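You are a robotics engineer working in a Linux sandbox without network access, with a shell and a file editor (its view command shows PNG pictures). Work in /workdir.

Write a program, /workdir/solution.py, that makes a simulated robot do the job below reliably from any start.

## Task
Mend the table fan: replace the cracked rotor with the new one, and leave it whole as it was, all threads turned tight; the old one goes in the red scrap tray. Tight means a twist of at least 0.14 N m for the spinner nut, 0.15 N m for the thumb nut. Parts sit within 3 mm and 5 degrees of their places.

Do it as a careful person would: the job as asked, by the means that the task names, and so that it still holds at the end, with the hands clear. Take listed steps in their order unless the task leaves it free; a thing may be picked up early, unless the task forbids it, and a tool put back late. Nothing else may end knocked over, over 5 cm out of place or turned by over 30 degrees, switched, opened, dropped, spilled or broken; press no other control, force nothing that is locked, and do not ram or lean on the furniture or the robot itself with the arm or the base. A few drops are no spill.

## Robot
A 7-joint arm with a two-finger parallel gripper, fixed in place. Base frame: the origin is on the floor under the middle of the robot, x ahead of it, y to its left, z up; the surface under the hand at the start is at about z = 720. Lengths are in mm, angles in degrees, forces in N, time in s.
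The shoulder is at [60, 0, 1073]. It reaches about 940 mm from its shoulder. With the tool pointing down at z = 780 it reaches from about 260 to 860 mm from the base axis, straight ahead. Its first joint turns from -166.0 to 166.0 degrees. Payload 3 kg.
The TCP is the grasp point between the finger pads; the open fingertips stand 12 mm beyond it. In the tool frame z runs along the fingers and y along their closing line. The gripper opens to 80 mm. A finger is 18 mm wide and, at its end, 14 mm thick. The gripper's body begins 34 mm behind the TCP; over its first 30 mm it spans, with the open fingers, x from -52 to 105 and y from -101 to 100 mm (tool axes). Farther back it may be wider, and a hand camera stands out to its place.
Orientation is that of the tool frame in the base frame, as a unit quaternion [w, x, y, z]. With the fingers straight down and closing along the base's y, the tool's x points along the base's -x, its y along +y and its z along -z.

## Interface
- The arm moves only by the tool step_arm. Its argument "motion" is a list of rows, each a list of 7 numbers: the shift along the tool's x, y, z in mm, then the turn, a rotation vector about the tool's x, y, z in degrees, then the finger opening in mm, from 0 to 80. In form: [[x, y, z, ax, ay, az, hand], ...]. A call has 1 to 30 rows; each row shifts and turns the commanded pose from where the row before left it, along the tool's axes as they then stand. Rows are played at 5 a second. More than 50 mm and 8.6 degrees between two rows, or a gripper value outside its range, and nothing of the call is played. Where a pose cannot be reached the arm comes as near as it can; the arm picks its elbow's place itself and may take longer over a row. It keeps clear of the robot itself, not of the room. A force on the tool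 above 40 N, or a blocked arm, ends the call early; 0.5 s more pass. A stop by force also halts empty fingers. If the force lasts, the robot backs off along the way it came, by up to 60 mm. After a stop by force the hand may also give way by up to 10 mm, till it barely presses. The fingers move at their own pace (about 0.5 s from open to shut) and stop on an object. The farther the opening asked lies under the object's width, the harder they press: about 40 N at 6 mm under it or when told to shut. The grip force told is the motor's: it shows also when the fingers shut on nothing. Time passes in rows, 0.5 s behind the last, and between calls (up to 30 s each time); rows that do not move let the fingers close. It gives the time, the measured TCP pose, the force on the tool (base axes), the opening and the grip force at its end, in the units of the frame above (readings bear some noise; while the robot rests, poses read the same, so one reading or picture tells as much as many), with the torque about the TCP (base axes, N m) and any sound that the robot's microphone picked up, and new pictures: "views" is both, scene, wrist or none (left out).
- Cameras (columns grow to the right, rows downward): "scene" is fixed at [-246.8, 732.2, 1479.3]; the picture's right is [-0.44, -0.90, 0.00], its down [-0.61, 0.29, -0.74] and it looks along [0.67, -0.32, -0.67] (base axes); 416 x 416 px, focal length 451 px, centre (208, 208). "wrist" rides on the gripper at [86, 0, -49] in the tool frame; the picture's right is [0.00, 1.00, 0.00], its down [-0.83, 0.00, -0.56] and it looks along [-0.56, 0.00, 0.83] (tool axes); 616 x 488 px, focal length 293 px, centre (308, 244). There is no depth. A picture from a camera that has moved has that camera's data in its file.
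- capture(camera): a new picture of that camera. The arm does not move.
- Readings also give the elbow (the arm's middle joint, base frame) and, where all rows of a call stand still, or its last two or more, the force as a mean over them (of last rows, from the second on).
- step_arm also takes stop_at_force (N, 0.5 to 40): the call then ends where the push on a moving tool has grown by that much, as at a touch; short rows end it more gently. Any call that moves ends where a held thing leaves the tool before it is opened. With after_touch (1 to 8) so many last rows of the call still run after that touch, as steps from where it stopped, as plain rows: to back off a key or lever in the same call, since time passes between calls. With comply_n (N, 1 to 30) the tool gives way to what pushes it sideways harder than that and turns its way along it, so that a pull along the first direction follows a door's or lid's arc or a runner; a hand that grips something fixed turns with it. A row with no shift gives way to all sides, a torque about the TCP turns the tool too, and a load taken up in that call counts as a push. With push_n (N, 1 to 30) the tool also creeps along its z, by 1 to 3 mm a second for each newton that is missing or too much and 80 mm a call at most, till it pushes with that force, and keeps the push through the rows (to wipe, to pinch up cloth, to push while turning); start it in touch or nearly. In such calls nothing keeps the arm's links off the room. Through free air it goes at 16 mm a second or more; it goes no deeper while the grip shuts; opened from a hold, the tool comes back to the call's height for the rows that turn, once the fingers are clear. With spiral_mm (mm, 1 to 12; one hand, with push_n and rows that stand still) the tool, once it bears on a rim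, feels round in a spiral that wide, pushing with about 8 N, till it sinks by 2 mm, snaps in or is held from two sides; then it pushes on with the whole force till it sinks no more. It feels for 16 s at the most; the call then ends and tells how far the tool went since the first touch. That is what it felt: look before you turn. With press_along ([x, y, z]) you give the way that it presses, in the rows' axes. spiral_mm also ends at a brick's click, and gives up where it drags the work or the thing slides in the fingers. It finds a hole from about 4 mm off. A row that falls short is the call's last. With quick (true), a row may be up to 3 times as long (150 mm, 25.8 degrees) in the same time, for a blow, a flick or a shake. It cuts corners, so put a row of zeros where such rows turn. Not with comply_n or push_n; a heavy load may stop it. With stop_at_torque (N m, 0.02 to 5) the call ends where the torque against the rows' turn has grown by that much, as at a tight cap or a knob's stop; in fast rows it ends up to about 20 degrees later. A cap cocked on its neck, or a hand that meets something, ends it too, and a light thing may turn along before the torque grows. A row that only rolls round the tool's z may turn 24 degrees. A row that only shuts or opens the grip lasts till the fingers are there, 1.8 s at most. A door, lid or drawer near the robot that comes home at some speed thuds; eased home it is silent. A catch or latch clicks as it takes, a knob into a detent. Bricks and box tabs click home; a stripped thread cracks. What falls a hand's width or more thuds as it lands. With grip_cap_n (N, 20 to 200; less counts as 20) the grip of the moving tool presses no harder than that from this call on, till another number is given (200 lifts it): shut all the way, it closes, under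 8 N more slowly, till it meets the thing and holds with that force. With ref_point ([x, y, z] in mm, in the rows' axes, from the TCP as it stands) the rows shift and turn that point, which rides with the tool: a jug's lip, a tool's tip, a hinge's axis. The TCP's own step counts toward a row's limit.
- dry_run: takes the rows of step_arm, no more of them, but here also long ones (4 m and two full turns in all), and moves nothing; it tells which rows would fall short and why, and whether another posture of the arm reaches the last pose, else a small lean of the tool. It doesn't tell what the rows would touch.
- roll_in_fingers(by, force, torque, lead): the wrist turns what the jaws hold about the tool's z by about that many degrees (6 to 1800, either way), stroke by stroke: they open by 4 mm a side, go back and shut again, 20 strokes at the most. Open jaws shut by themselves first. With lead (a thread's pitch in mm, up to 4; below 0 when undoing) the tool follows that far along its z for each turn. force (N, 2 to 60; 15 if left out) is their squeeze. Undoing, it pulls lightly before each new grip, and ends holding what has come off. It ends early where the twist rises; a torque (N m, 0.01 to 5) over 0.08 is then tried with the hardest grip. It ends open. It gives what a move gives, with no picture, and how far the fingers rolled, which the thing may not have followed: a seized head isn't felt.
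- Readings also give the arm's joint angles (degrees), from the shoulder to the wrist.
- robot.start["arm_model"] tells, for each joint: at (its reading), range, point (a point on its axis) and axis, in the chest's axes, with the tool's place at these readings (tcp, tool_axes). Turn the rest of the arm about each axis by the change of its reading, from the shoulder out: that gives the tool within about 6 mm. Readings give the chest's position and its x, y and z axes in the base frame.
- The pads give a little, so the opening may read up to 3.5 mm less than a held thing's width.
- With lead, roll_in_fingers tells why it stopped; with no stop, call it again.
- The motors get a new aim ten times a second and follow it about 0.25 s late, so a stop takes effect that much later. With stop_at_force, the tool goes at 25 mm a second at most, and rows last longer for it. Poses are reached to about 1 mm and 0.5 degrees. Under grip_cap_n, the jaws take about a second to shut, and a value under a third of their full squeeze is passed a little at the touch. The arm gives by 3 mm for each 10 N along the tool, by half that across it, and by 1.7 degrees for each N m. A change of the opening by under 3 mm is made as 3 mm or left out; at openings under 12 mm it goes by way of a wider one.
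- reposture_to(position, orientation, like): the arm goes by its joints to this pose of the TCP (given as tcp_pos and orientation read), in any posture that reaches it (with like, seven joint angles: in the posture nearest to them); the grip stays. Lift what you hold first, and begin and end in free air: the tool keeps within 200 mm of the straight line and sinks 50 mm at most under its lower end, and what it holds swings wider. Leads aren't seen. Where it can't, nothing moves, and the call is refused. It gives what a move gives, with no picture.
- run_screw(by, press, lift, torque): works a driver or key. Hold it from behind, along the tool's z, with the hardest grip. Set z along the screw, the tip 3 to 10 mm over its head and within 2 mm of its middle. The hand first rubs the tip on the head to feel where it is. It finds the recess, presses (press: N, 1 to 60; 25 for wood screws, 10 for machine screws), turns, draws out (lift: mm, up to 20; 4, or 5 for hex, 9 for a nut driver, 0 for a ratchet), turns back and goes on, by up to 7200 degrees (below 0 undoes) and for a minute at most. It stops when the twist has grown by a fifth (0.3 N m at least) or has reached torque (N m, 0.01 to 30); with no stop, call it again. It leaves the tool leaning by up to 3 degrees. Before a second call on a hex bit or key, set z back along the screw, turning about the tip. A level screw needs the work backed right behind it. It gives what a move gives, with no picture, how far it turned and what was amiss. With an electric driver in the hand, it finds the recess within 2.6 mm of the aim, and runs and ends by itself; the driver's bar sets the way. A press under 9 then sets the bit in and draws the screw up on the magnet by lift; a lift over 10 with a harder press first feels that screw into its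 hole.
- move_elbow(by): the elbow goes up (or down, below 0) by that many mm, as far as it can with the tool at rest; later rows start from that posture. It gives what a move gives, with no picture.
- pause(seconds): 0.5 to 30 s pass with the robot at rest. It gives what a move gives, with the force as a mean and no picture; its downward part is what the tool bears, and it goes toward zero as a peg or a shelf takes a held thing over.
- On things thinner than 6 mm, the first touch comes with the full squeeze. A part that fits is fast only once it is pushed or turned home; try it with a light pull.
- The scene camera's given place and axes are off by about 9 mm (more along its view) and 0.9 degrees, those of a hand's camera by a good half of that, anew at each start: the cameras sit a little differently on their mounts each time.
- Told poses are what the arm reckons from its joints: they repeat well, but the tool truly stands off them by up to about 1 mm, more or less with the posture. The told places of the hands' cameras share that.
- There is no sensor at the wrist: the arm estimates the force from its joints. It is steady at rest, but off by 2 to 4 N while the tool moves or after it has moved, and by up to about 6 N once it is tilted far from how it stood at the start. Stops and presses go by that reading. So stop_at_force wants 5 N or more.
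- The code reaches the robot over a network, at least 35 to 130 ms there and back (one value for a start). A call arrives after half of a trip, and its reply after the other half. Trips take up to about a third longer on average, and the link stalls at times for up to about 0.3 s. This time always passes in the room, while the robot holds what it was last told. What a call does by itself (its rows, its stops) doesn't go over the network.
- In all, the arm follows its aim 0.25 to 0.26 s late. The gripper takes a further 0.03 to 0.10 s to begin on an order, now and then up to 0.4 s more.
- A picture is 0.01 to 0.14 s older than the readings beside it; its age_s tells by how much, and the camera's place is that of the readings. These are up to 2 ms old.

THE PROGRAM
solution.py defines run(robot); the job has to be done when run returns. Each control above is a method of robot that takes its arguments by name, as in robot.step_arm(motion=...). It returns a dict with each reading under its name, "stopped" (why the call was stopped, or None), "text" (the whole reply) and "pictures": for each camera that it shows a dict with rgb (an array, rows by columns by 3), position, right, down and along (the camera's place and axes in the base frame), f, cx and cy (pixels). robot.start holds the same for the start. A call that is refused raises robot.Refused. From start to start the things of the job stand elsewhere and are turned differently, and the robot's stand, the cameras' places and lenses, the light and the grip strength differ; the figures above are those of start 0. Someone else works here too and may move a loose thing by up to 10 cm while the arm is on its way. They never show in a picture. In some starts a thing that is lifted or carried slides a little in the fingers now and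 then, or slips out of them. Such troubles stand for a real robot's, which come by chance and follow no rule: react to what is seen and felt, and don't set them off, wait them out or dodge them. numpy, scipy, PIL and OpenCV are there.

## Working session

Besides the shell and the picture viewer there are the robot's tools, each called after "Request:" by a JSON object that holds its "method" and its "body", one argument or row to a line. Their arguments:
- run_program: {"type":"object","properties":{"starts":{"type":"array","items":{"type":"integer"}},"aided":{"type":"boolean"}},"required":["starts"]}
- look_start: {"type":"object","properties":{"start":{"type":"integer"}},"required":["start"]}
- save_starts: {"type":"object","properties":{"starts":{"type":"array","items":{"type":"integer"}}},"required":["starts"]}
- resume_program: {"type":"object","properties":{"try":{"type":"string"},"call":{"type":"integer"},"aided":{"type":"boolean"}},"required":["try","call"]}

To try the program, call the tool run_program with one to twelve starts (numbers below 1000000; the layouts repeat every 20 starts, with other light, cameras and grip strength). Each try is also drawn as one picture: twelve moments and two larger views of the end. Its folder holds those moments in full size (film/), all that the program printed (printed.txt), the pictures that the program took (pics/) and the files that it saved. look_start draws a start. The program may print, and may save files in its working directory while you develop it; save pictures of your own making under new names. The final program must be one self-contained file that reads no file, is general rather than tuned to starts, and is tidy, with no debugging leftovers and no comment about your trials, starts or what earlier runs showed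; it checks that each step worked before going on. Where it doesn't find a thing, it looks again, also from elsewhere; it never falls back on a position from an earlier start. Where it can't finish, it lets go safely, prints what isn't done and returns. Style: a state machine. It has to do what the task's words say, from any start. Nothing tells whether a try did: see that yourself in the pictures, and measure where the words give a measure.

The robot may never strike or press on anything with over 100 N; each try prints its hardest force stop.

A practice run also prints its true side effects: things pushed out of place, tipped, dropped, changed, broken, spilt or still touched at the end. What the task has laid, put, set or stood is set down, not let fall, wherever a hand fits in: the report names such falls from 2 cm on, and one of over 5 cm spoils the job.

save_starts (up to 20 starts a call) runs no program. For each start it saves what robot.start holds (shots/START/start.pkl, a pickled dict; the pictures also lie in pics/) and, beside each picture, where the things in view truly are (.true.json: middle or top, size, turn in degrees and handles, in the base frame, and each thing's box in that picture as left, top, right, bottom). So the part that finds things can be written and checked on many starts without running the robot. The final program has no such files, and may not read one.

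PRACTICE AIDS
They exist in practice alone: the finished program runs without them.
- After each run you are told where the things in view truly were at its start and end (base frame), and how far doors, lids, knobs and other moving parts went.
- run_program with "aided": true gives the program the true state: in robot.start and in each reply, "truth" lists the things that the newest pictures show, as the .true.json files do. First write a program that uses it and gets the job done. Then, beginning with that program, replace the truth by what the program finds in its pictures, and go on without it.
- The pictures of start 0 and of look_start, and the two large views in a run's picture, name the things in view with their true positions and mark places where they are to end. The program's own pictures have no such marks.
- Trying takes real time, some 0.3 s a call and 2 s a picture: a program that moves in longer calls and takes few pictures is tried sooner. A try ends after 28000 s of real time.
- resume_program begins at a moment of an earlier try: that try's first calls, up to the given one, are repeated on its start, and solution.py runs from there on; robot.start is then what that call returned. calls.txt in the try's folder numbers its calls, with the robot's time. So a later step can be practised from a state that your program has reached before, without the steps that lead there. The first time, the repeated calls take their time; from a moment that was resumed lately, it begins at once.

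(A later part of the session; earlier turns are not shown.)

```bash
cd /workdir; cat src/d_job.py
```

```text
# ----------------------------------------------------------------------- job

class Place(Enum):
    FAN = auto()        # in its seat; tight, if it has a thread
    THREAD = auto()     # somewhere along its thread
    LOOSE = auto()      # on the fan, free to be lifted
    HAND = auto()
    TABLE = auto()
    TRAY = auto()
    UNKNOWN = auto()


class State(Enum):
    SURVEY = auto()
    CHOOSE = auto()
    UNSCREW = auto()
    PICK_UP = auto()
    SET_DOWN = auto()
    PUT_ON = auto()
    SCREW_ON = auto()
    TIGHTEN = auto()
    BACK_OFF = auto()
    FIND_FAN = auto()
    FIND_TRAY = auto()
    SEARCH = auto()
    INSPECT = auto()
    GIVE_UP = auto()
    DONE = auto()


@dataclass(frozen=True)
class Thread:
    pitch: float
    travel: float       # from the seat up to where the part rests free
    stroke: float       # the widest roll that the fingers have room for
    strokes: int        # between two looks
    grip: float         # the TCP's height over the seat that such a roll needs
    tight: float        # N m


@dataclass(eq=False)
class Part:
    name: str
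    look: Look
    seat: np.ndarray    # its pose on the fan
    entry: float        # height over the seat where it is clear of its stud or shaft
    radius: float
    width: float        # between the fingers
    grip: float         # the TCP's height over its underside
    thread: Optional[Thread] = None
    place: Place = Place.FAN
    pose: Optional[np.ndarray] = None
    hand_yaw: float = 45.0


NUT_THREAD = Thread(pitch=1.0, travel=6.0, stroke=96, strokes=3, grip=22.5, tight=0.15)
SPINNER_THREAD = Thread(pitch=1.25, travel=7.0, stroke=240, strokes=1, grip=17.0, tight=0.14)
EYELET_PRINT = 125 * radial(np.array([-5, 5, 115, 125, 235, 245.0]))
CALIBRATION_VIEWS = ((0, 0, 145, -110), (20, 60, 120, -40), (20, -60, 120, 30), (0, 0, 85, 120), (70, 50, 70, 40))
CLEARANCE = 15.0        # over the tallest thing below, for fast moves
TIGHTENING_TWIST = 0.3  # N m
MOST_SETBACKS = 6       # for one errand


class Job:
    """A state machine that works through the errands (part, where it is to go)."""

    def __init__(self, robot):
        self.arm = Arm(robot)
        self.nuts = [Part("thumb nut", NUT_LOOK, upright(STUD_CIRCLE * radial(angle), 4.3, angle),
                          9, 11, 21, 16, NUT_THREAD) for angle in (120.0, 240.0, 0.0)]
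        self.grille = Part("grille", GRILLE_LOOK, ORIGIN, 13, 115, 42, 38)
        self.spinner = Part("spinner nut", SPINNER_LOOK, raised(ORIGIN, -9), 11, 16, 31, 17, SPINNER_THREAD)
        self.old_rotor = Part("cracked rotor", OLD_ROTOR_LOOK, raised(ORIGIN, -47), 49, 88, 42, 38)
        self.new_rotor = Part("new rotor", NEW_ROTOR_LOOK, raised(ORIGIN, -47), 49, 88, 42, 38, place=Place.TABLE)
        self.parts = [*self.nuts, self.grille, self.spinner, self.old_rotor, self.new_rotor]
        self.errands = ([(part, Place.TABLE) for part in (*self.nuts, self.grille, self.spinner)]
                        + [(self.old_rotor, Place.TRAY)]
                        + [(part, Place.FAN) for part in (self.new_rotor, self.spinner, self.grille, *self.nuts)])
        self.fan = self.tray = self.table = self.held = None
        self.rim_z = TABLE_Z + RIM_HEIGHT
        self.blocked = []
        self.fan_lost = self.tray_lost = False
        self.errands_left = len(self.errands)
        self.setbacks = 0
        self.trouble = None

    def run(self):
        state = State.SURVEY
        while state is not State.DONE:
            try:
                state = getattr(self, state.name.lower())()
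            except (Trouble, self.arm.robot.Refused) as trouble:
                self.setbacks, self.trouble = self.setbacks + 1, trouble
                if isinstance(trouble, Slipped):
                    self.part.place, self.part.pose = Place.UNKNOWN, self.arm.pose
                state = State.BACK_OFF if self.setbacks <= MOST_SETBACKS else State.GIVE_UP

    # ------------------------------------------------------------- geometry

    @property
    def part(self):
        return self.errands[0][0]

    @property
    def table_z(self):
        return self.rim_z - RIM_HEIGHT

    @property
    def cruise_z(self):
        """The TCP's height at which the fingers and what they hold clear the fan."""
        below = -self.held[2] + 4 if self.arm.carried_width else 14
        return self.rim_z + FAN_TOP + CLEARANCE + below

    def seat(self, part, rise=0.0):
        pose = compose(self.fan, part.seat)
        return upright(pose, pose[2] + rise, pose[5])

    def yaw_on_fan(self, part):
        """The hand's yaw at a part's seat. At a nut the fingers close along the rim."""
        seat = self.seat(part)
        if part in self.nuts:
            return nearest(seat[5], mid_roll(seat), 180)
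        if part is self.grille:
            return nearest(seat[5] - (self.held[5] if part.place is Place.HAND else 60), mid_roll(seat), 120)
        return mid_roll(seat)

    def hand_for(self, goal, yaw):
        """The hand's pose, at this yaw, that brings the held part to the goal."""
        return compose(np.r_[goal[:5], yaw + self.held[5]], invert(self.held))

    def mark_table(self, apart_from):
        discs = [(part.pose, part.radius) for part in self.parts
                 if part.place is Place.TABLE and part is not apart_from]
        self.table.mark(self.fan, self.tray, discs + self.blocked)
        return discs + self.blocked

    # --------------------------------------------------------------- looking

    def look_out(self, direction):
        """A wide view of the table."""
        self.arm.travel(upright(SHOULDER + 420 * radial(direction)[:2], TABLE_Z + 430, direction), 0)
        return self.arm.look()

    def look_down_on(self, place, z):
        """A view of a place from the robot's side of it."""
        reach = np.clip(apart(place, SHOULDER) - 30, 340, EASY_REACH - 60)
        over = SHOULDER + reach * radial(bearing(place))[:2]
        self.arm.travel(upright(over, z, bearing(place)), self.cruise_z)
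        return self.look()

    def look(self):
        """A view in which the held part's place in the fingers is measured anew."""
        view = self.arm.look()
        if self.arm.carried_width:
            part = self.part
            spread = (0.4, 0.2, 4, 0, 0, 0) if part.thread else (3, 1, 4, 3, 3, 5)
            fits = [fit(view, part.look.outline, raised(self.held, -slide), spread, view.hand, (16, 8, 4, 2))
                    for slide in (0, 5)]
            pose, share = max(fits, key=lambda f: f[1])
            if share > 0.45:
                self.held = pose
            for hull in ROTOR_HULLS if part.look.period else ():
                view.mask(compose(view.hand, self.held), hull)
        return view

    def follow_fan(self):
        """A view in which the fan's pose is measured anew."""
        outline = grille_outline if self.grille.place is Place.FAN else housing_outline
        least = 0.2 if self.grille.place is Place.HAND else 0.55
        for _ in range(3):
            view = self.look()
            pose, share = fit(view, outline, upright(self.fan, self.rim_z, self.fan[5]), (3, 3, 0.7, 0.25, 0.25, 2))
            if share > least:
                self.fan = pose
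                return view
        self.fan_lost = True
        raise Trouble("the fan is not seen where it was")

    def follow(self, part):
        """Measure the pose of a part that stands near where it was."""
        spread = (4, 4, 0.4, 0, 0, 0 if part.thread else 3)
        for _ in range(2):
            pose, share = fit(self.look(), part.look.outline, part.pose, spread, reaches=(12, 6, 3, 2))
            if share > 0.55:
                part.pose = pose
                return
        part.place = Place.UNKNOWN
        raise Trouble(f"the {part.name} is not seen where it was")

    def rise_on_thread(self, part):
        """How far a threaded part stands over its seat."""
        for _ in range(2):
            view = self.follow_fan()
            seat = np.r_[self.seat(part)[:5], view.hand[5]]
            pose, share = max((fit(view, part.look.outline, raised(ORIGIN, rise), (0.25, 0.8, 4, 0, 0, 0),
                                   seat, (6, 3, 2)) for rise in (0, 3, 6)), key=lambda f: f[1])
            if share > 0.45:
                return pose[2]
        part.place, part.pose = Place.UNKNOWN, self.seat(part)
        raise Trouble(f"the {part.name} is not seen on its thread")

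    def seek(self, look, near, z, span):
        """The pose of a thing near a place, looking from two heights."""
        for height in (180, 60):
            found = find(self.look_down_on(near, self.cruise_z + height), look, near, z, span)
            if found:
                return found[0]
        raise Trouble("a thing is not seen anywhere near its place")

    # ---------------------------------------------------------------- threads

    def hover(self, part, yaw, opening):
        """Bring the open fingers over a part on the fan."""
        self.arm.rise(self.cruise_z)
        self.arm.opening = opening
        self.arm.travel(upright(self.seat(part), self.cruise_z, yaw), self.cruise_z)
        view = self.follow_fan()
        self.arm.travel(upright(self.seat(part), self.cruise_z, yaw), self.cruise_z)
        return view

    def straddle(self, part, height, turned):
        """Put the open fingers to either side of a threaded part.

        A small offset is left as it is: each grip draws the loose fan to the
        fingers' middle, and chasing it would walk the fan across the table.
        """
        yaw = self.yaw_on_fan(part) + turned
        if apart(self.arm.pose, self.seat(part)) > 5 or self.arm.pose[2] > self.seat(part, 45)[2]:
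            self.hover(part, yaw, part.width + 8)
        target = upright(self.seat(part), self.seat(part, height)[2], yaw)
        for _ in range(2):
            off = target - self.arm.pose
            if np.hypot(*off[:2]) < 1.5:
                off[:2] = 0
            if np.linalg.norm(off[:3]) < 1.2 and abs(off[5]) < 4:
                break
            if not self.arm.feel(self.arm.pose + off, 5, 10):
                raise Trouble(f"the fingers met something beside the {part.name}")

    def spin(self, part, way, rise):
        """A few light, quick strokes: on for way 1, off for -1. Tells whether they ran freely."""
        thread, shut, wide = part.thread, part.width - 6, part.width + 8
        angle = way * thread.stroke
        if part.place is not Place.HAND:
            self.straddle(part, max(thread.grip + rise / 3, part.grip + rise), angle / 2)
        self.arm.carried_width, part.place = None, Place.THREAD
        stroke = still(shut) + roll(angle, shut, thread.pitch * angle / 360) + still(wide) + roll(-angle, wide)
        free = self.arm.play(stroke * thread.strokes, **({"stop_at_torque": 0.25} if way > 0 else {}))
        if not free:
            self.arm.grip(wide)
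        return free

    def wrench(self, part, way):
        """One short, slow stroke with a deep, hard grip. Gives the twist that it reached.

        Where the fingers slip first, that is what the wrist's reading loses as they open.
        """
        self.straddle(part, part.grip + 2, way * 22)
        self.arm.grip(0)
        if abs(self.arm.width - part.width) > 3.5:
            raise Trouble(f"the fingers did not close on the {part.name}")
        part.place = Place.THREAD
        limit = TIGHTENING_TWIST if way > 0 else 2 * TIGHTENING_TWIST
        self.arm.play(roll(way * 44, 0, step=4), stop_at_torque=limit)
        reached, loaded = "torque" in (self.arm.stopped or ""), self.arm.twist
        self.arm.grip(part.width + 8)
        twist = limit if reached else way * (self.arm.twist - loaded)
        self.straddle(part, part.thread.grip, 0)
        return twist

    # ----------------------------------------------------------------- states

    def survey(self):
        """Find the fan, calibrate the camera on it, and map the table."""
        first = bearing(self.arm.pose)
        way = 1 if first < 45 else -1
        for offset in (0, 40, -40, 80, -80):
            direction = first + way * offset
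            found = find(self.look_out(direction), GRILLE_LOOK, SHOULDER + 580 * radial(direction)[:2],
                         self.rim_z, 280, loose=8, studs=seated_nuts_outline)
            if found:
                break
        else:
            raise Trouble("the fan is not in sight")
        views = self.calibrate_on(found[0])
        self.arm.rise(self.rim_z + 145)
        wide = [self.look_out(bearing(self.fan) + offset) for offset in (32, 0, -32)]
        self.tray, self.new_rotor.pose = (self.clearest(wide, look) for look in (TRAY_LOOK, NEW_ROTOR_LOOK))
        self.table = Table(views + wide, self.fan, self.tray, self.new_rotor.pose)
        self.setbacks = 0
        return State.CHOOSE

    def calibrate_on(self, fan):
        views, grilles = [], []
        for ahead, aside, height, rolled in CALIBRATION_VIEWS:
            yaw = mid_roll(fan) + rolled
            self.arm.go(upright(fan[:3] + turn(yaw) @ [ahead, aside, 0], self.rim_z + height, yaw))
            for _ in range(2):
                view = self.arm.look()
                found = find(view, GRILLE_LOOK, fan, self.rim_z, 40, loose=8, studs=seated_nuts_outline)
                if found:
                    break
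            else:
                raise Trouble("the fan is not seen from above")
            found[0][5] = nearest(found[0][5], fan[5] if views else bearing(fan), 15 if len(views) > 1 else 120)
            views.append(view)
            self.arm.mount, fan, error = calibrate(views, grilles + found[:1])
            grilles = [fit(v, grille_outline, fan, (10, 10, 6, 2, 2, 2), reaches=(4, 2))[0] for v in views]
        if error > 0.6 or support(views[0], seated_nuts_outline, fan) < 0.4:
            self.arm.mount = ORIGIN
            raise Trouble("the views of the fan do not agree")
        self.fan, self.rim_z = fan, fan[2]
        return views

    def clearest(self, views, look):
        """The pose of a thing on the table, from the view that shows most of it."""
        def seen(view, pose):
            edges = Edges(view, look.outline, pose, 2)
            return edges.support(pose) ** 3 * len(edges.weight)

        found = [(view, pose) for view in views for pose in find(view, look, self.fan, self.table_z, 480, 0.7)]
        if not found:
            raise Trouble("the tray or the new rotor is not in sight")
        return max(found, key=lambda f: seen(*f))[1]

    def choose(self):
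        """The next step, from where the errand's part is now."""
        if self.table is None:
            return State.SURVEY
        if self.errands and self.part.place is self.errands[0][1]:
            self.errands.pop(0)
        if len(self.errands) < self.errands_left:
            self.errands_left, self.setbacks = len(self.errands), 0
        if self.fan_lost or self.tray_lost:
            if not self.arm.carried_width or self.part.thread:
                return State.FIND_FAN if self.fan_lost else State.FIND_TRAY
            if self.errands[0][1] is not Place.TABLE:       # a wide part in the hand blocks the view
                self.errands.insert(0, (self.part, Place.TABLE))
        if not self.errands:
            return State.INSPECT
        part, goal = self.errands[0]
        if part.place is Place.UNKNOWN:
            return State.SEARCH
        if part.place is Place.HAND:
            return State.PUT_ON if goal is Place.FAN else State.SET_DOWN
        if part.thread and part.place in (Place.FAN, Place.THREAD):
            return State.SCREW_ON if goal is Place.FAN else State.UNSCREW
        return State.PICK_UP

    def unscrew(self):
        part, thread = self.part, self.part.thread
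        bout = thread.pitch * thread.stroke * thread.strokes / 360
        if part.place is Place.FAN:
            self.wrench(part, -1)
        else:
            self.straddle(part, thread.travel + part.grip + 2, 0)
        rises = [self.rise_on_thread(part)]
        while len(rises) < 3 or min(rises[-3:]) < thread.travel - 1.3 * bout:
            if len(rises) > 4 and rises[-1] < min(rises[-5] + bout, thread.travel - 1.3 * bout) or len(rises) > 20:
                part.place = Place.FAN if rises[-1] < 1 else Place.THREAD
                raise Trouble(f"the {part.name} does not come up")
            self.spin(part, -1, rises[-1])
            rises.append(self.rise_on_thread(part))
        part.place, part.pose = Place.LOOSE, self.seat(part, thread.travel)
        return State.PICK_UP

    def pick_up(self):
        part, arm = self.part, self.arm
        source = part.place
        on_fan = source in (Place.FAN, Place.LOOSE)
        (self.reach_onto_fan if on_fan else self.reach_onto_table)(part)
        arm.grip(0)
        if abs(arm.width - part.width) > 3.5:
            raise Trouble(f"the fingers did not close on the {part.name}")
        guess = relative(arm.pose, part.pose) * [1, 0, 1, 1, 1, 1]
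        spread = (0.8, 0.3, 0.5, 0, 0, 0) if part.thread else (3, 1, 3, 2, 2, 3)
        view = arm.look()
        pose, share = fit(view, part.look.outline, guess, spread, view.hand, (12, 6, 3, 2))
        self.held = pose if share > 0.45 else guess
        arm.carried_width, part.place = arm.width, Place.HAND
        if on_fan:
            self.lift_off(part)
        arm.rise(self.cruise_z)
        self.look()
        return State.CHOOSE

    def reach_onto_fan(self, part):
        if part.thread:
            self.straddle(part, part.thread.travel + part.grip, 0)
            part.pose = self.seat(part, part.thread.travel)
            return
        view = self.hover(part, self.yaw_on_fan(part), part.width + 16)
        if part.place is Place.FAN:
            part.pose = self.seat(part)
        if part.look.period:
            found = find(view, part.look, part.pose, part.pose[2], 10, loose=3)
            if not found:
                raise Trouble(f"the {part.name} is not seen on the shaft")
            part.pose = found[0]
        if not self.arm.feel(upright(part.pose, part.pose[2] + part.grip, self.arm.pose[5]), 5, 10):
            raise Trouble(f"the fingers met something beside the {part.name}")
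        self.follow(part)

    def reach_onto_table(self, part):
        def grip_pose(height):
            return leaning(upright(part.pose, part.pose[2] + height, yaw))

        arm = self.arm
        self.mark_table(part)
        far = apart(part.pose, SHOULDER) > EASY_REACH + 25
        yaw = bearing(part.pose) if far else self.table.hand_yaw(part.pose, part.hand_yaw)
        arm.rise(self.cruise_z)
        arm.opening = part.width + 18
        arm.travel(grip_pose(self.cruise_z - part.pose[2]), self.cruise_z)
        self.follow(part)
        arm.go(grip_pose(70))
        self.follow(part)
        if not arm.feel(grip_pose(part.grip), 5, 10):
            raise Trouble(f"the fingers met something beside the {part.name}")
        self.follow(part)
        if apart(grip_pose(part.grip), arm.pose) > 1.2:
            arm.feel(grip_pose(part.grip), 5, 10)

    def lift_off(self, part):
        """Lift a part off its stud or shaft; put it back if the fan would come along."""
        arm, start = self.arm, self.arm.pose
        free = arm.feel(raised(start, 5), 1.5, 7)
        if free and part.thread:
            outline = grille_outline if part in self.nuts else housing_outline
            fan, share = fit(arm.look(), outline, self.fan, (4, 4, 5, 2, 2, 2), reaches=(12, 6, 3, 2))
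            free = share > 0.55 and compose(fan, part.seat)[2] < self.seat(part, 2.5)[2]
        if free and arm.feel(raised(start, part.entry + 6), 5, 10):
            return
        arm.feel(start)
        arm.grip(part.width + 8)
        part.place = Place.THREAD if part.thread else Place.FAN
        raise Trouble(f"the {part.name} does not come off")

    def set_down(self):
        """Stand the held part on the table or in the tray."""
        (part, goal), arm = self.errands[0], self.arm
        spot, yaw = self.spot_in_tray() if goal is Place.TRAY else self.spot_on_table(part)
        arm.travel(self.hand_for(raised(spot, self.cruise_z + self.held[2] - spot[2]), yaw), self.cruise_z)
        arm.go(self.hand_for(raised(spot, 55), yaw))
        view = self.look()
        if goal is Place.TRAY and fit(view, tray_outline, self.tray, (2, 2, 0.5, 0, 0, 1))[1] < 0.6:
            self.tray_lost = True
            raise Trouble("the tray is not seen where it was")
        arm.feel(self.hand_for(raised(spot, 7), yaw), 5, 8)
        for _ in range(2):
            arm.feel(self.hand_for(raised(spot, -5), yaw))
            self.look()
            pose = compose(arm.pose, self.held)
            if pose[2] < spot[2] + 3 + part.radius * np.radians(tilt_of(spot)):
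                break
        else:
            self.blocked.append((spot, 20))
            raise Trouble(f"the {part.name} met something on its way down")
        arm.grip(part.width + 14)
        part.place, part.hand_yaw = goal, yaw
        part.pose = upright(pose, np.clip(pose[2], spot[2] - 1, spot[2] + 1), pose[5])
        arm.rise(spot[2] + 90)
        self.follow(part)
        return State.CHOOSE

    def spot_on_table(self, part):
        discs = self.mark_table(part)
        if part in self.nuts and self.grille.place is Place.FAN:
            kept_free = self.table.spot(self.grille.radius), self.grille.radius
            self.table.mark(self.fan, self.tray, discs + [kept_free])
        spot = upright(self.table.spot(part.radius), self.table_z)
        low_print = points_of(self.held, EYELET_PRINT) if part is self.grille else FINGER_PRINT
        return spot, self.table.hand_yaw(spot, self.arm.pose[5], low_print)

    def spot_in_tray(self):
        inward = np.clip(apart(self.tray, SHOULDER) - EASY_REACH, 0, 8) * radial(bearing(self.tray))
        spot = upright(self.tray[:3] - inward, self.table_z + TRAY_FLOOR)
        self.table.mark(self.fan, self.tray, [])
        return leaning(spot), self.table.hand_yaw(spot, bearing(spot))

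    def put_on(self):
        """Lower the held part over its studs or shaft."""
        def aim(rise):
            turned = part.thread.stroke / 2 if part.thread else 0
            return self.hand_for(self.seat(part, rise), self.yaw_on_fan(part) + turned)

        def gap():
            self.look()
            return compose(arm.pose, self.held)[2] - self.seat(part, rest)[2]

        part, arm = self.part, self.arm
        rest = part.thread.travel if part.thread else 0
        high = self.cruise_z + self.held[2] - self.seat(part)[2]
        arm.travel(aim(high), self.cruise_z)
        self.follow_fan()
        arm.travel(aim(high), self.cruise_z)
        above = part.entry + (12 if part is self.grille else 6)
        if not arm.feel(aim(above), 5, 8):
            raise Trouble(f"the {part.name} met something over the fan")
        for _ in range(5):
            self.follow_fan()
            off = aim(above) - arm.pose
            if np.hypot(*off[:2]) < 0.35 and (part is not self.grille or abs(off[5]) < 0.2):
                break
            arm.feel(aim(above))
        arm.feel(aim(rest - 2), 1.5 if part.thread else 2, 6)
        if gap() > 1.3:
            arm.feel(aim(rest - 2), 1.5, 6)
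            if gap() > 1.3:
                arm.play(still(0) * 2, push_n=6, spiral_mm=3)
                arm.feel(raised(arm.pose, -2 - max(gap(), 0)), 2, 6)
                if gap() > 1.5:
                    raise Trouble(f"the {part.name} does not go down")
        if part.thread:
            return State.SCREW_ON
        arm.grip(part.width + 16)
        part.place, part.pose = Place.UNKNOWN, compose(arm.pose, self.held)
        arm.rise(self.cruise_z)
        if not self.locate_on_fan(part) or part.place is not Place.FAN:
            raise Trouble(f"the {part.name} is not in its seat")
        return State.CHOOSE

    def screw_on(self):
        part, thread = self.part, self.part.thread
        if part.place is not Place.HAND:
            self.straddle(part, thread.travel + part.grip + 2, thread.stroke / 2)
        rises = [thread.travel if part.place is Place.HAND else self.rise_on_thread(part)]
        while True:
            free = self.spin(part, 1, rises[-1])
            rises.append(self.rise_on_thread(part))
            if rises[-1] < (0.4 if free else 1.2) or max(rises[-3:]) < 1.2:
                return State.TIGHTEN
            if len(rises) > 5 and rises[-1] > rises[-6] - 0.8:
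                part.place = Place.LOOSE if rises[-1] > thread.travel - 1 else Place.THREAD
                raise Trouble(f"the {part.name} does not go down its thread")

    def tighten(self):
        part, twists = self.part, []
        for _ in range(10):
            twists.append(self.wrench(part, 1))
            seated = self.rise_on_thread(part) < 1.2
            if seated and len(twists) > 2 and np.mean(twists[-3:]) > part.thread.tight + 0.04:
                part.place = Place.FAN
                return State.CHOOSE
        raise Trouble(f"the {part.name} does not come tight")

    def back_off(self):
        """Let go of what is not carried, and go up."""
        arm = self.arm
        if not arm.carried_width and arm.opening < arm.width + 2 and self.errands:
            arm.grip(self.part.width + 8)
        if arm.pose[2] < self.cruise_z - 3:
            arm.feel(raised(arm.pose, min(25, self.cruise_z - arm.pose[2])), 5, 15)
            arm.rise(self.cruise_z)
        return State.CHOOSE

    def find_fan(self):
        look = GRILLE_LOOK if self.grille.place is Place.FAN else HOUSING_LOOK
        fan = self.seek(look, self.fan, self.rim_z, 130)
        self.fan, self.fan_lost = np.r_[fan[:5], nearest(fan[5], self.fan[5], 120)], False
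        return State.CHOOSE

    def find_tray(self):
        self.tray, self.tray_lost = self.seek(TRAY_LOOK, self.tray, self.table_z, 130), False
        return State.CHOOSE

    def locate_on_fan(self, part):
        """Look whether a part lies on or over its seat, and note how."""
        view = self.arm.look()
        seat = self.seat(part)
        if part.thread:
            spread, tries = (1, 1, 3, 0, 0, 0), [raised(seat, rise) for rise in (0, 3, 6)]
            fits = [fit(view, part.look.outline, pose, spread) for pose in tries]
        else:
            tries = [rough for rise in (0, part.entry) for rough in scan(view, part.look, seat, seat[2] + rise, 10)[:1]]
            fits = [refine(view, part.look, rough, loose=8) for rough in tries]
            fits.append(fit(view, part.look.outline, np.r_[seat[:5], part.pose[5]], (2, 2, 4, 2, 2, 2)))
        pose, share = max(fits, key=lambda f: f[1], default=(None, 0))
        if share < 0.6 or apart(pose, seat) > 12:
            return False
        seated = apart(pose, seat) < 2.5 and abs(pose[2] - seat[2]) < 1.8 and tilt_of(pose) < 1.5
        part.pose = pose
        part.place = Place.THREAD if part.thread else Place.FAN if seated else Place.LOOSE
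        return True

    def search(self):
        """Look for a part that is not where it was: on the fan, on the table, in the tray."""
        part = self.part
        self.arm.opening = 60.0
        last = part.pose
        if apart(last, self.seat(part)) < 40:
            self.arm.travel(upright(self.seat(part), self.cruise_z, self.yaw_on_fan(part)), self.cruise_z)
            if self.locate_on_fan(part):
                return State.CHOOSE
        others = [other.pose for other in self.parts if other.place is Place.TABLE and other.thread]
        for offset in ((0, 0), (0, 130), (0, -130), (-130, 0), (130, 0), (0, 260), (0, -260)):
            near = last[:2] + turn(bearing(last))[:2, :2] @ offset
            view = self.look_down_on(near, self.cruise_z + (0 if part.thread else 60))
            for pose in find(view, part.look, near, self.table_z, 150, loose=1 if part.thread else 4):
                if all(apart(pose, other) > 12 for other in others):
                    in_tray = abs((pose - self.tray)[:3] @ turn(self.tray[5]))[:2].max() < TRAY_SIDE / 2 - part.radius + 10
                    part.place = Place.TRAY if in_tray and part is self.old_rotor else Place.TABLE
                    part.pose = upright(pose, pose[2], nearest(pose[5], last[5], 120 if part is self.grille else 360))
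                    return State.CHOOSE
        raise Trouble(f"the {part.name} is not in sight")

    def inspect(self):
        """A last look at the closed fan, with the hand clear of it."""
        self.arm.rise(self.cruise_z)
        self.arm.opening = 80.0
        self.arm.travel(upright(self.fan, self.rim_z + 170, bearing(self.fan)), self.cruise_z)
        if support(self.follow_fan(), seated_nuts_outline, self.fan) < 0.4:
            raise Trouble("the thumb nuts are not seen in their seats")
        print("The fan has its new rotor and is closed tight; the cracked rotor lies in the tray.")
        return State.DONE

    def give_up(self):
        """Set down what is held, leave the hand clear, and tell what is left."""
        reason, left = self.trouble, list(self.errands)
        for step in (self.back_off, self.put_aside, self.back_off):
            with suppress(Trouble, self.arm.robot.Refused):
                step()
        print(f"Stopped, because {reason}. Not done:")
        for part, goal in left:
            print(f"- the {part.name} is still to go to the {goal.name.lower()}")
        return State.DONE

    def put_aside(self):
        if self.arm.carried_width:
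            self.errands[0] = self.part, Place.TABLE
            self.set_down()


def run(robot):
    Job(robot).run()
```

```bash
cd /workdir; cat dev/hook.py dev/r.py dev/u7.py dev/mock.py; ls runs; ls runs/010_start0 | head -20
```

```text
# ---- dev hook
import pickle as _pk, time as _time, traceback as _tb
np.set_printoptions(suppress=True, precision=1, linewidth=250, floatmode='fixed')
_L = open('log.txt', 'w'); _T0 = _time.time(); _J = [None]; _N = [0]; _PIC = [0]
def _log(*a): print(*a, file=_L, flush=True)
_NAMES = {'grille': 'front grille'}
def _truth(reply, name, near):
    T = [t for t in reply.get('truth') or [] if t['name'] == _NAMES.get(name, name)]
    if not T: return ''
    t = min(T, key=lambda t: apart(t['centre'], near)); c = t.get('handles', [t['centre']])[0]
    return f"T({c[0]:.0f} {c[1]:.0f} b{t['foot_top_z'][0]:.0f} y{t['yaw']:.0f} t{t['tilt']})"
_play = Arm.play
def _hplay(self, rows, **kw):
    try: return _play(self, rows, **kw)
    finally:
        r = getattr(self, 'reply', None); J = _J[0]; _N[0] += (len(rows) + 29) // 30
        if r is not None:
            tr = _truth(r, J.part.name, self.pose) if J.errands else ''
            snd = [l for l in r['text'].split('\n') if 'sound' in l or 'heard' in l]
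            if 'views' in kw:
                _PIC[0] += 1
                _pk.dump(dict(pic={k: v for k, v in r['pictures']['wrist'].items() if k != 'rgb'}, hand=self.pose, width=self.width, mount=self.mount, truth=r.get('truth'), fan=J.fan, held=J.held if self.carried_width else None), open(f'v{_PIC[0]:03d}.pkl', 'wb'))
            _log(f"  #{_N[0]} {r['time_s']:.0f}s", f"LOOK{_PIC[0]}" if 'views' in kw else f"{len(rows)}r{'/'.join(k.split('_')[-1][0] for k in kw)}", self.pose, 'F', np.array(r['wrist_force']), f"Tz{self.twist} w{self.width} ff{r['finger_force']}", tr, ('STOP ' + self.stopped[:75]) if self.stopped else '', *snd)
Arm.play = _hplay
_fit = fit
def fit(view, outline, guess, spread, frame=ORIGIN, reaches=(8, 4, 2)):
    import sys
    p, q = _fit(view, outline, guess, spread, frame, reaches); f = sys._getframe(1)
    while f.f_code.co_name.startswith('<'): f = f.f_back
    if f.f_code.co_name not in ('refine', 'calibrate_on'): _log(f"      fit {f.f_code.co_name} {getattr(outline, '__name__', '')[:-8]}", p, f"{q:.2f}")
    return p, q
_find = find
def find(view, look, *a, **k):
    r = _find(view, look, *a, **k); _log('      find', look.cue, [(p, round(float(support(view, look.outline, p)), 2)) for p in r[:3]]); return r
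def _wrap(name):
    f = getattr(Job, name)
    def g(self, *a, **k):
        _J[0] = self
        if name.upper() in State.__members__: _log(f"{name.upper()} #{_N[0]} rt{_time.time() - _T0:.0f}", *((self.part.name, self.part.place.name, '>', self.errands[0][1].name) if self.errands else ()))
        try: r = f(self, *a, **k)
        except Trouble as e:
            if name.upper() in State.__members__: _log(f"!! {name}: {type(e).__name__} {e}"); print(f"#{_N[0]} {name}: {e}")
            raise
        except Exception: _log('!! ' + _tb.format_exc()); raise
        if name in ('wrench', 'rise_on_thread'): _log(f"    = {name} {r:.2f}")
        if name == 'calibrate_on': _log('    = mount', self.arm.mount, self.fan)
        return r
    setattr(Job, name, g)
for _n in [s.name.lower() for s in State if s is not State.DONE] + ['wrench', 'rise_on_thread', 'calibrate_on']: _wrap(_n)
MOST_SETBACKS = 3
import sys, glob, pickle, numpy as np, cv2
sys.path.insert(0,'/workdir/tmp')
from lib import *
from PIL import Image
np.set_printoptions(suppress=True, precision=1, linewidth=250, floatmode='fixed')
def load(run, n, mask=True):
    d=pickle.load(open(f'/workdir/runs/{run}/v{n:03d}.pkl','rb'))
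    f=sorted(glob.glob(f'/workdir/runs/{run}/pics/*_wrist.png'), key=lambda s:int(s.split('/')[-1].split('_')[0]))[n]
    pic=dict(d['pic']); pic['rgb']=np.array(Image.open(f).convert('RGB'))
    v=View(pic,d['hand'],d['width'],d['mount']); v.rgb=pic['rgb']; v.d=d; v.file=f
    return v
def maskrotor(v):
    for hull in ROTOR_HULLS: v.mask(compose(v.hand, v.d['held']), hull)
def tr(v,name,near=None):
    T=[t for t in v.d['truth'] or [] if t['name']==name]
    if not T: return None
    return min(T,key=lambda t: apart(t['centre'], v.hand if near is None else near))
def draw(v, items, s=2, box=None, showmask=True):
    im=v.rgb.copy()
    if showmask: im[v.clear==0]=(im[v.clear==0]*0.6+np.array([60,0,60])*0.4).astype(np.uint8)
    im=cv2.resize(im,None,fx=s,fy=s,interpolation=cv2.INTER_CUBIC)
    for outline,pose in items:
        e=Edges(v,outline,pose,2)
        ok=(e.weight>0.3)&(abs(e.misses(pose))<1.5)
        for p,o in zip(v.project(points_of(pose,e.points)),ok):
            cv2.circle(im,tuple(int(round(x)) for x in (p+0.5)*s-0.5),max(1,s//2),(0,255,0) if o else (255,0,0),-1)
    if box: im=im[box[1]*s:box[3]*s, box[0]*s:box[2]*s]
    return im
def save(ims, cols=2, name='/workdir/tmp/m.png'):
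    h=max(i.shape[0] for i in ims); w=max(i.shape[1] for i in ims)
    rows=(len(ims)+cols-1)//cols
    M=np.zeros((rows*h,cols*w,3),np.uint8)
    for k,i in enumerate(ims): M[k//cols*h:k//cols*h+i.shape[0], k%cols*w:k%cols*w+i.shape[1]]=i
    Image.fromarray(M).save(name)
from r import *
import re
def puts(prefix,starts):
    for s in starts:
        run=f'{prefix}_start{s}'; on=False; out=[]
        for l in open(f'/workdir/runs/{run}/log.txt'):
            if re.match(r'[A-Z_]+ #',l):
                if on and out: yield run,out
                on=bool(re.match(r'PUT_ON.*thumb',l)); out=[]
            m=re.search(r'LOOK(\d+)',l)
            if m: n=int(m[1])
            m=re.search(r'fit follow_fan \w+ \[(.*?)\]',l)
            if m and on: out.append((n,np.array(m[1].split(),float)))
def seat_of(v,f): return min([compose(f,upright(114*radial(a),4.3,a)) for a in (0.,120.,240.)],key=lambda p:apart(p,v.hand))
if __name__=='__main__':
    ims=[]
    for run,out in puts('010',(0,3,4,5,6,10,15,16,19)):
        n,f=out[0]; v=load(run,n); seat=seat_of(v,f)
        c=v.project(points_of(seat,[0,0,4])).round().astype(int)
        ims.append(cv2.resize(v.rgb[c[1]-24:c[1]+24,c[0]-24:c[0]+24],None,fx=3,fy=3,interpolation=cv2.INTER_CUBIC))
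    for run,out in puts('010',(0,3,4,5,6,10,15,16,19)):
        n,f=out[-1]; v=load(run,n); seat=seat_of(v,f)
        c=v.project(points_of(seat,[0,0,2])).round().astype(int)
        ims.append(cv2.resize(v.rgb[c[1]-36:c[1]+36,c[0]-36:c[0]+36],None,fx=2,fy=2,interpolation=cv2.INTER_CUBIC))
    ims.insert(26,ims[0]*0)
    save(ims,9)
import sys,pickle,random; sys.path.insert(0,'tmp'); sys.path.insert(0,'dev')
import lib; from lib import *
import m1
def make(s,slip=0.,seed=0,mover=0.):
    rnd=random.Random(seed)
    V,fan=m1.load(s); _,_,tray,rot=pickle.load(open('tmp/tables.pkl','rb'))[s]
    table=Table(V,fan,tray,rot); fan=upright(fan,855,45.)
    class O:
        def __init__(s,look,pose,w,top,pitch=0,travel=0,seat=None): s.look,s.pose,s.w,s.top,s.pitch,s.travel,s.seat=look,pose,w,top,pitch,travel,seat; s.rise=0 if pitch else None; s.tw=.2
    seats=[compose(fan,upright(114*radial(a),4.3)) for a in (0.,120.,240.)]
    W=[O(NUT_LOOK,p.copy(),21,15,1,6,p) for p in seats]+[O(GRILLE_LOOK,fan.copy(),42,40),O(SPINNER_LOOK,raised(fan,-9),31,19,1.25,7,raised(fan,-9)),O(OLD_ROTOR_LOOK,raised(fan,-47),42,38),O(NEW_ROTOR_LOOK,upright(rot,720),42,38)]
    fixed=[O(HOUSING_LOOK,fan,0,0),O(TRAY_LOOK,upright(tray,720,tray[5]),0,0)]
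    def floor(o):
        if o.look is NUT_LOOK:
            for p in seats:
                if apart(p,o.pose)<2: return p[2]+6,p
        elif apart(o.pose,fan)<2: return {GRILLE_LOOK:855,SPINNER_LOOK:853}.get(o.look,808),raised(fan,-9)
        return (724 if apart(o.pose,tray)<100 else 720),None
    class R:
        class Refused(Exception): pass
        def __init__(s): s.p=upright([360,330],1060,0); s.o=80; s.h=None; s.t=0; s.n=0; s.tz=0; s.start=s.rep(None)
        def rep(s,st):
            q=Rotation.from_matrix(axes_of(s.p)@FLIP).as_quat(); j=bearing(s.p)-s.p[5]
            assert -205<j<115,('roll',j); assert apart(s.p,SHOULDER)<800+3.6*tilt_of(s.p),('reach',s.p)
            return dict(tcp_pos=s.p[:3].copy(),orientation=[q[3],*q[:3]],gripper_width=s.h.w if s.h else s.o,stopped=st,wrist_torque=[0,0,s.tz],pictures={'wrist':None},**{'joint angles':[0]*6+[j]})
        def drop(s):
            o=s.h; s.h=None; s.tz=0
            if o.rise is None:
                z,p=floor(o); o.pose=upright(o.pose,z,o.pose[5])
                if o.pitch and p is not None: o.rise=o.travel; o.seat=p; o.pose[:2]=p[:2]
        def step_arm(s,motion,stop_at_force=None,stop_at_torque=None,**k):
            assert 1<=len(motion)<=30; s.t+=.6; s.n+=1
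            for r in motion:
                r=np.array(r); pure=not r[[0,1,3,4]].any(); s.t+=.2+.4*(r[6]!=s.o)
                assert np.linalg.norm(r[:3])<=50 and np.linalg.norm(r[3:6])<=(24 if pure else 8.6) and 0<=r[6]<=80,r
                s.o=r[6]
                if s.h and s.o>s.h.w: s.drop()
                if not s.h:
                    for o in W:
                        if s.o<o.w and apart(o.pose,s.p)<5+tilt_of(s.p) and -5<s.p[2]-o.pose[2]-o.top<10: s.h=o; s.rel=relative(s.p,o.pose)
                T=axes_of(s.p)@FLIP; p=pose_of(s.p[:3]+T@r[:3],T@Rotation.from_rotvec(r[3:6],degrees=True).as_matrix()@FLIP,s.p[5]); o=s.h
                if o and o.pitch and o.rise is None and floor(o)[1] is not None and o.pose[2]<floor(o)[0]+.1 and p[5]<s.p[5]-10: o.rise=o.travel; o.seat=floor(o)[1]
                if o and o.rise is not None and not(o.rise>=o.travel and p[2]>s.p[2]+1):
                    if p[2]>s.p[2]+1: return s.rep('force')
                    o.rise=np.clip(o.rise-o.pitch*(s.p[5]-p[5])/360,0,o.travel); o.pose=raised(o.seat,o.rise); s.tz=-.3*(o.rise==0 and p[5]<s.p[5]); s.p=p; s.rel=relative(p,o.pose)
                    if s.tz and stop_at_torque: return s.rep('torque')
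                    continue
                s.p=p
                if o:
                    o.rise=None; o.pose=compose(p,s.rel); z,_=floor(o)
                    if o.pose[2]<z: assert stop_at_force; s.p=raised(p,z-o.pose[2]); o.pose=compose(s.p,s.rel); return s.rep('force')
                    if rnd.random()<slip and apart(o.pose,fan)>200: s.drop(); return s.rep('left')
                elif rnd.random()<mover:
                    for o in W:
                        if o.pose[2]<721 and apart(o.pose,p)<20 and p[2]>o.pose[2]+o.top+15: o.pose[:2]+=[rnd.uniform(-60,60),rnd.uniform(-60,60)]
            return s.rep(None)
    class Vw:
        def __init__(s,pic,hand,w,m): s.hand=hand
        def mask(s,*a): pass
    def ffit(view,outline,guess,spread,frame=ORIGIN,reaches=None):
        g=compose(frame,guess); o=min([o for o in W+fixed if o.look.outline is outline],key=lambda o:np.linalg.norm((o.pose-g)[:3]))
        if np.linalg.norm((o.pose-g)[:3])>12: return guess,.1
        p=relative(frame,o.pose); p[5]=nearest(p[5],guess[5],120) if spread[5] else guess[5]; return p,.9
    def ffind(view,look,near,z,span,least=0,**k): return [o.pose.copy() for o in W+fixed if o.look is look and apart(o.pose,near)<span*1.2 and abs(o.pose[2]-z)<6]
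    lib.View=Vw; lib.fit=ffit; lib.find=ffind; lib.scan=ffind; lib.refine=lambda v,l,r,**k:(r,.9); lib.support=lambda *a:.9; lib.calibrate=lambda v,g:(ORIGIN,fan.copy(),.1); lib.Table=lambda *a:table
    lib.Job.clearest=lambda s,v,look:ffind(None,look,fan,720,500)[0]
    r=R(); j=lib.Job(r); tr=[]
    ob=j.back_off
    def bo(): tr.append(str(j.trouble)); return ob()
    j.back_off=bo; j.run(); print(s,f'{r.t:.0f}s',r.n,'calls',[o.rise for o in W if o.pitch],tr)
if __name__=='__main__':
    for s in (2,16,8,1): make(s)
    for k in range(4): make(3,.03,k,.1)
002_start7
003_start7
004_start7
005_start7
006_start1
006_start13
006_start7
007_start1
007_start13
007_start14
007_start17
007_start7
007_start9
008_start0
008_start1
008_start11
008_start12
008_start16
008_start18
008_start19
008_start2
008_start3
008_start4
008_start6
008_start8
009_start1
009_start13
009_start16
009_start2
009_start7
009_start9
010_start0
010_start10
010_start11
010_start15
010_start16
010_start18
010_start19
010_start3
010_start4
010_start5
010_start6
010_start8
calls.txt
film
film.png
log.txt
pics
printed.txt
solution.py
v001.pkl
v002.pkl
v003.pkl
v004.pkl
v005.pkl
v006.pkl
v007.pkl
v008.pkl
v009.pkl
v010.pkl
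v011.pkl
v012.pkl
v013.pkl
```

```bash
cd /workdir; grep -n "TIGHTEN" runs/010_start0/log.txt | head; awk '/TIGHTEN/{c++} c==1' runs/010_start0/log.txt | head -70 | cut -c1-260
```

```text
723:TIGHTEN #319 rt3230 spinner nut THREAD > FAN
944:TIGHTEN #417 rt4204 thumb nut THREAD > FAN
1083:TIGHTEN #475 rt4799 thumb nut THREAD > FAN
1251:TIGHTEN #546 rt5498 thumb nut THREAD > FAN
TIGHTEN #319 rt3230 spinner nut THREAD > FAN
  #320 732s 13rf [485.6 441.2 865.0   0.0   0.0 112.7] F [ 1.3 -1.1  1.4] Tz-0.01 w38.5 ff0.1 T(485 442 b847 y-18 t0) 
  #321 733s 1r [485.1 441.1 865.7   0.0   0.0 112.8] F [ 0.0 -1.0  0.5] Tz0.04 w30.8 ff40.4 T(485 442 b847 y-18 t0) 
  #322 736s 11rt [484.6 441.1 865.6  -0.1   0.2  69.4] F [-5.9 -1.4  1.4] Tz0.11 w30.8 ff40.2 T(485 442 b846 y-62 t0) 
  #323 738s 1r [484.7 441.0 865.6  -0.1   0.2  69.4] F [-0.6 -0.4  0.7] Tz0.01 w38.7 ff0.1 T(485 442 b846 y-62 t0) 
  #324 739s 3rf [485.4 441.3 861.5  -0.3  -0.2  90.6] F [-0.8 -0.2  1.5] Tz0.11 w38.7 ff0.1 T(485 442 b846 y-62 t0) 
  #325 740s 1rf [485.1 441.1 863.6   0.4  -0.1  91.3] F [ 0.1 -0.7  0.8] Tz-0.09 w38.7 ff0.1 T(485 442 b846 y-62 t0) 
    = wrench -0.10
  #326 741s LOOK122 [485.4 440.8 863.5   0.4  -0.1  91.2] F [ 0.0 -0.5  0.5] Tz-0.1 w38.7 ff0.0 T(485 442 b846 y-62 t0) 
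      fit follow_fan housing [485.2 441.4 854.7  -0.1   0.1  46.3] 0.73
      fit rise_on_thread spinner [0.0 0.1 0.1 0.0 0.0 0.0] 0.97
      fit rise_on_thread spinner [0.0 0.1 0.2 0.0 0.0 0.0] 0.97
      fit rise_on_thread spinner [0.0 0.2 3.7 0.0 0.0 0.0] 0.36
    = rise_on_thread 0.15
  #327 742s 3rf [485.5 441.0 864.1  -0.2   0.1 113.3] F [ 0.5 -0.9  0.6] Tz0.03 w38.7 ff0.0 T(485 442 b846 y-62 t0) 
  #328 743s 1r [485.3 440.8 864.7  -0.2   0.1 113.1] F [-0.7 -1.4  0.8] Tz0.09 w30.4 ff39.7 T(485 442 b846 y-62 t0) 
  #329 745s 11rt [485.0 440.8 864.7  -0.1   0.1  96.3] F [-1.1 -0.3  0.5] Tz0.04 w30.4 ff40.1 T(485 442 b846 y-78 t0) STOP stopped in row 5: the torque grew by the amount asked; the commanded pose i
  #330 746s 1r [485.0 440.8 864.8  -0.1   0.1  96.3] F [ 0.6 -0.6  0.4] Tz0.08 w39.4 ff0.0 T(485 442 b846 y-78 t0) 
  #331 747s 1rf [484.7 441.0 862.5  -0.1   0.1  91.5] F [ 0.8 -0.6  0.9] Tz0.0 w39.4 ff0.1 T(485 442 b846 y-78 t0) 
    = wrench 0.30
  #332 748s LOOK123 [484.9 440.7 862.7  -0.2   0.1  91.5] F [ 0.8 -0.6  0.7] Tz0.01 w39.4 ff0.0 T(485 442 b846 y-78 t0) 
      fit follow_fan housing [484.9 441.6 854.9  -0.0   0.1  46.2] 0.74
      fit rise_on_thread spinner [-0.0  0.1  0.1  0.0  0.0  0.0] 0.91
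      fit rise_on_thread spinner [-0.0  0.1  0.1  0.0  0.0  0.0] 0.91
      fit rise_on_thread spinner [-0.0  0.4  3.7  0.0  0.0  0.0] 0.22
    = rise_on_thread 0.13
  #333 750s 3rf [485.4 440.8 865.0   0.2  -0.1 112.8] F [-1.2 -0.4 -0.1] Tz0.14 w39.4 ff0.0 T(485 442 b846 y-78 t0) 
  #334 750s 1r [485.1 440.8 864.9   0.2  -0.1 112.8] F [-1.1 -0.1  0.5] Tz0.06 w30.6 ff39.6 T(485 442 b846 y-78 t0) 
  #335 752s 11rt [485.0 441.0 864.7   0.1  -0.1 111.1] F [ 0.1 -1.0  0.2] Tz-0.06 w30.4 ff39.5 T(485 442 b846 y-75 t0) STOP stopped in row 2: the torque grew by the amount asked; the commanded pose i
  #336 752s 1r [485.1 441.0 864.7   0.1  -0.1 111.5] F [-0.2 -0.6  0.7] Tz0.0 w39.4 ff0.0 T(485 442 b846 y-75 t0) 
  #337 754s 3rf [485.3 441.2 863.4   0.2  -0.1  91.1] F [ 0.8 -1.2  1.3] Tz0.05 w39.4 ff0.0 T(485 442 b846 y-75 t0) 
    = wrench 0.30
  #338 754s LOOK124 [485.6 440.9 863.1   0.2  -0.1  91.3] F [ 0.7 -1.2  1.2] Tz0.09 w39.4 ff0.1 T(485 442 b846 y-75 t0) 
      fit follow_fan housing [485.0 441.6 854.9  -0.0   0.1  46.2] 0.75
      fit rise_on_thread spinner [-0.0  0.1  0.1  0.0  0.0  0.0] 0.93
      fit rise_on_thread spinner [0.0 0.1 0.1 0.0 0.0 0.0] 0.93
      fit rise_on_thread spinner [-0.1  0.3  2.0  0.0  0.0  0.0] 0.29
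    = rise_on_thread 0.10
  #339 756s 3rf [485.4 440.3 864.2  -0.3   0.0 113.0] F [0.5 0.2 1.7] Tz0.04 w39.4 ff0.0 T(485 442 b846 y-75 t0) 
  #340 757s 1r [485.2 440.4 864.6  -0.3   0.0 112.8] F [0.6 0.2 1.5] Tz0.04 w30.4 ff40.1 T(485 442 b846 y-75 t0) 
  #341 758s 11rt [485.0 440.7 864.5  -0.2  -0.0 108.2] F [ 1.1 -1.0  0.7] Tz-0.15 w30.4 ff40.5 T(485 442 b846 y-76 t0) STOP stopped in row 3: the torque grew by the amount asked; the commanded pose i
  #342 759s 1r [485.0 440.7 864.6  -0.1  -0.2 108.7] F [ 0.9 -0.7  0.6] Tz0.05 w39.2 ff0.0 T(485 442 b846 y-76 t0) 
  #343 760s 3rf [485.6 440.7 863.2  -0.1  -0.1  90.6] F [ 0.1 -0.5  0.5] Tz0.12 w39.2 ff0.0 T(485 442 b846 y-76 t0) 
    = wrench 0.30
  #344 761s LOOK125 [485.5 440.7 863.0  -0.2  -0.0  90.9] F [-0.1 -0.4  0.4] Tz0.13 w39.2 ff0.0 T(485 442 b846 y-76 t0) 
      fit follow_fan housing [485.0 441.7 854.7  -0.0   0.1  46.3] 0.73
      fit rise_on_thread spinner [-0.0  0.1  0.1  0.0  0.0  0.0] 0.91
      fit rise_on_thread spinner [-0.0  0.1  0.1  0.0  0.0  0.0] 0.90
      fit rise_on_thread spinner [-0.1  0.3  1.3  0.0  0.0  0.0] 0.33
    = rise_on_thread 0.07
CHOOSE #344 rt3374 spinner nut FAN > FAN
PICK_UP #344 rt3374 grille TABLE > FAN
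  #345 763s 2r [485.4 440.3 923.9  -0.2  -0.0  90.9] F [ 0.6 -0.2 -0.1] Tz-0.05 w39.2 ff0.1 T(65 710 b720 y-44 t0) 
  #346 766s 12r [ 64.2 710.0 925.3  -0.1  -0.2 105.5] F [ 0.6 -1.2  2.1] Tz0.1 w60.3 ff0.1 T(65 710 b720 y-44 t0) 
  #347 766s LOOK126 [ 64.4 709.8 925.4   0.1  -0.1 105.5] F [ 0.7 -1.1  2.0] Tz0.06 w60.3 ff0.0 T(65 710 b720 y-44 t0) 
      fit follow grille [ 65.1 710.3 720.2   0.0   0.0  45.5] 1.00
  #348 768s 4r [ 64.8 710.8 791.3  -0.0   0.2 105.8] F [-0.4 -0.6  1.1] Tz0.05 w60.3 ff0.0 T(65 710 b720 y-44 t0) 
  #349 769s LOOK127 [ 64.6 710.5 790.2  -0.0   0.2 105.8] F [ 0.1 -0.6  1.0] Tz0.09 w60.3 ff0.0 T(65 710 b720 y-44 t0) 
      fit follow grille [ 65.0 710.4 720.0   0.0   0.0  45.5] 0.96
  #350 771s 7rf [ 65.3 710.6 758.3  -0.0   0.2 105.8] F [ 0.7 -0.9  0.9] Tz0.12 w60.3 ff0.0 T(65 710 b720 y-44 t0) 
  #351 772s LOOK128 [ 65.2 710.4 758.4  -0.0   0.2 105.9] F [ 0.5 -0.8  1.0] Tz0.12 w60.3 ff0.1 T(65 710 b720 y-44 t0) 
      fit follow grille [ 65.1 710.4 720.3   0.0   0.0  45.5] 0.73
  #352 773s 1r [ 65.3 710.4 758.4  -0.0   0.2 105.8] F [ 0.8 -0.8  0.6] Tz0.1 w41.6 ff40.2 T(65 710 b720 y-44 t0) 
  #353 774s LOOK129 [ 65.3 710.4 758.3  -0.2   0.1 105.8] F [ 1.3 -1.0  0.9] Tz0.16 w41.6 ff40.2 T(65 710 b720 y-44 t0) 
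      fit pick_up grille [  0.1  -0.2 -38.0  -0.1  -0.1 -60.4] 0.78
  #354 776s 5r [ 64.6 709.3 952.3  -0.0   0.3 105.8] F [-0.1 -1.6  0.2] Tz0.06 w41.6 ff39.4 T(65 710 b914 y-44 t0) 
  #355 777s LOOK130 [ 64.6 709.4 951.9  -0.0   0.2 105.8] F [ 0.0 -1.6  0.0] Tz0.05 w41.6 ff40.5 T(65 710 b914 y-44 t0) 
      fit look grille [  0.5  -0.6 -38.3  -0.1  -0.0 -60.3] 0.72
      fit look grille [  0.5  -0.6 -38.3  -0.1  -0.0 -60.3] 0.72
CHOOSE #355 rt3424 grille HAND > FAN
```

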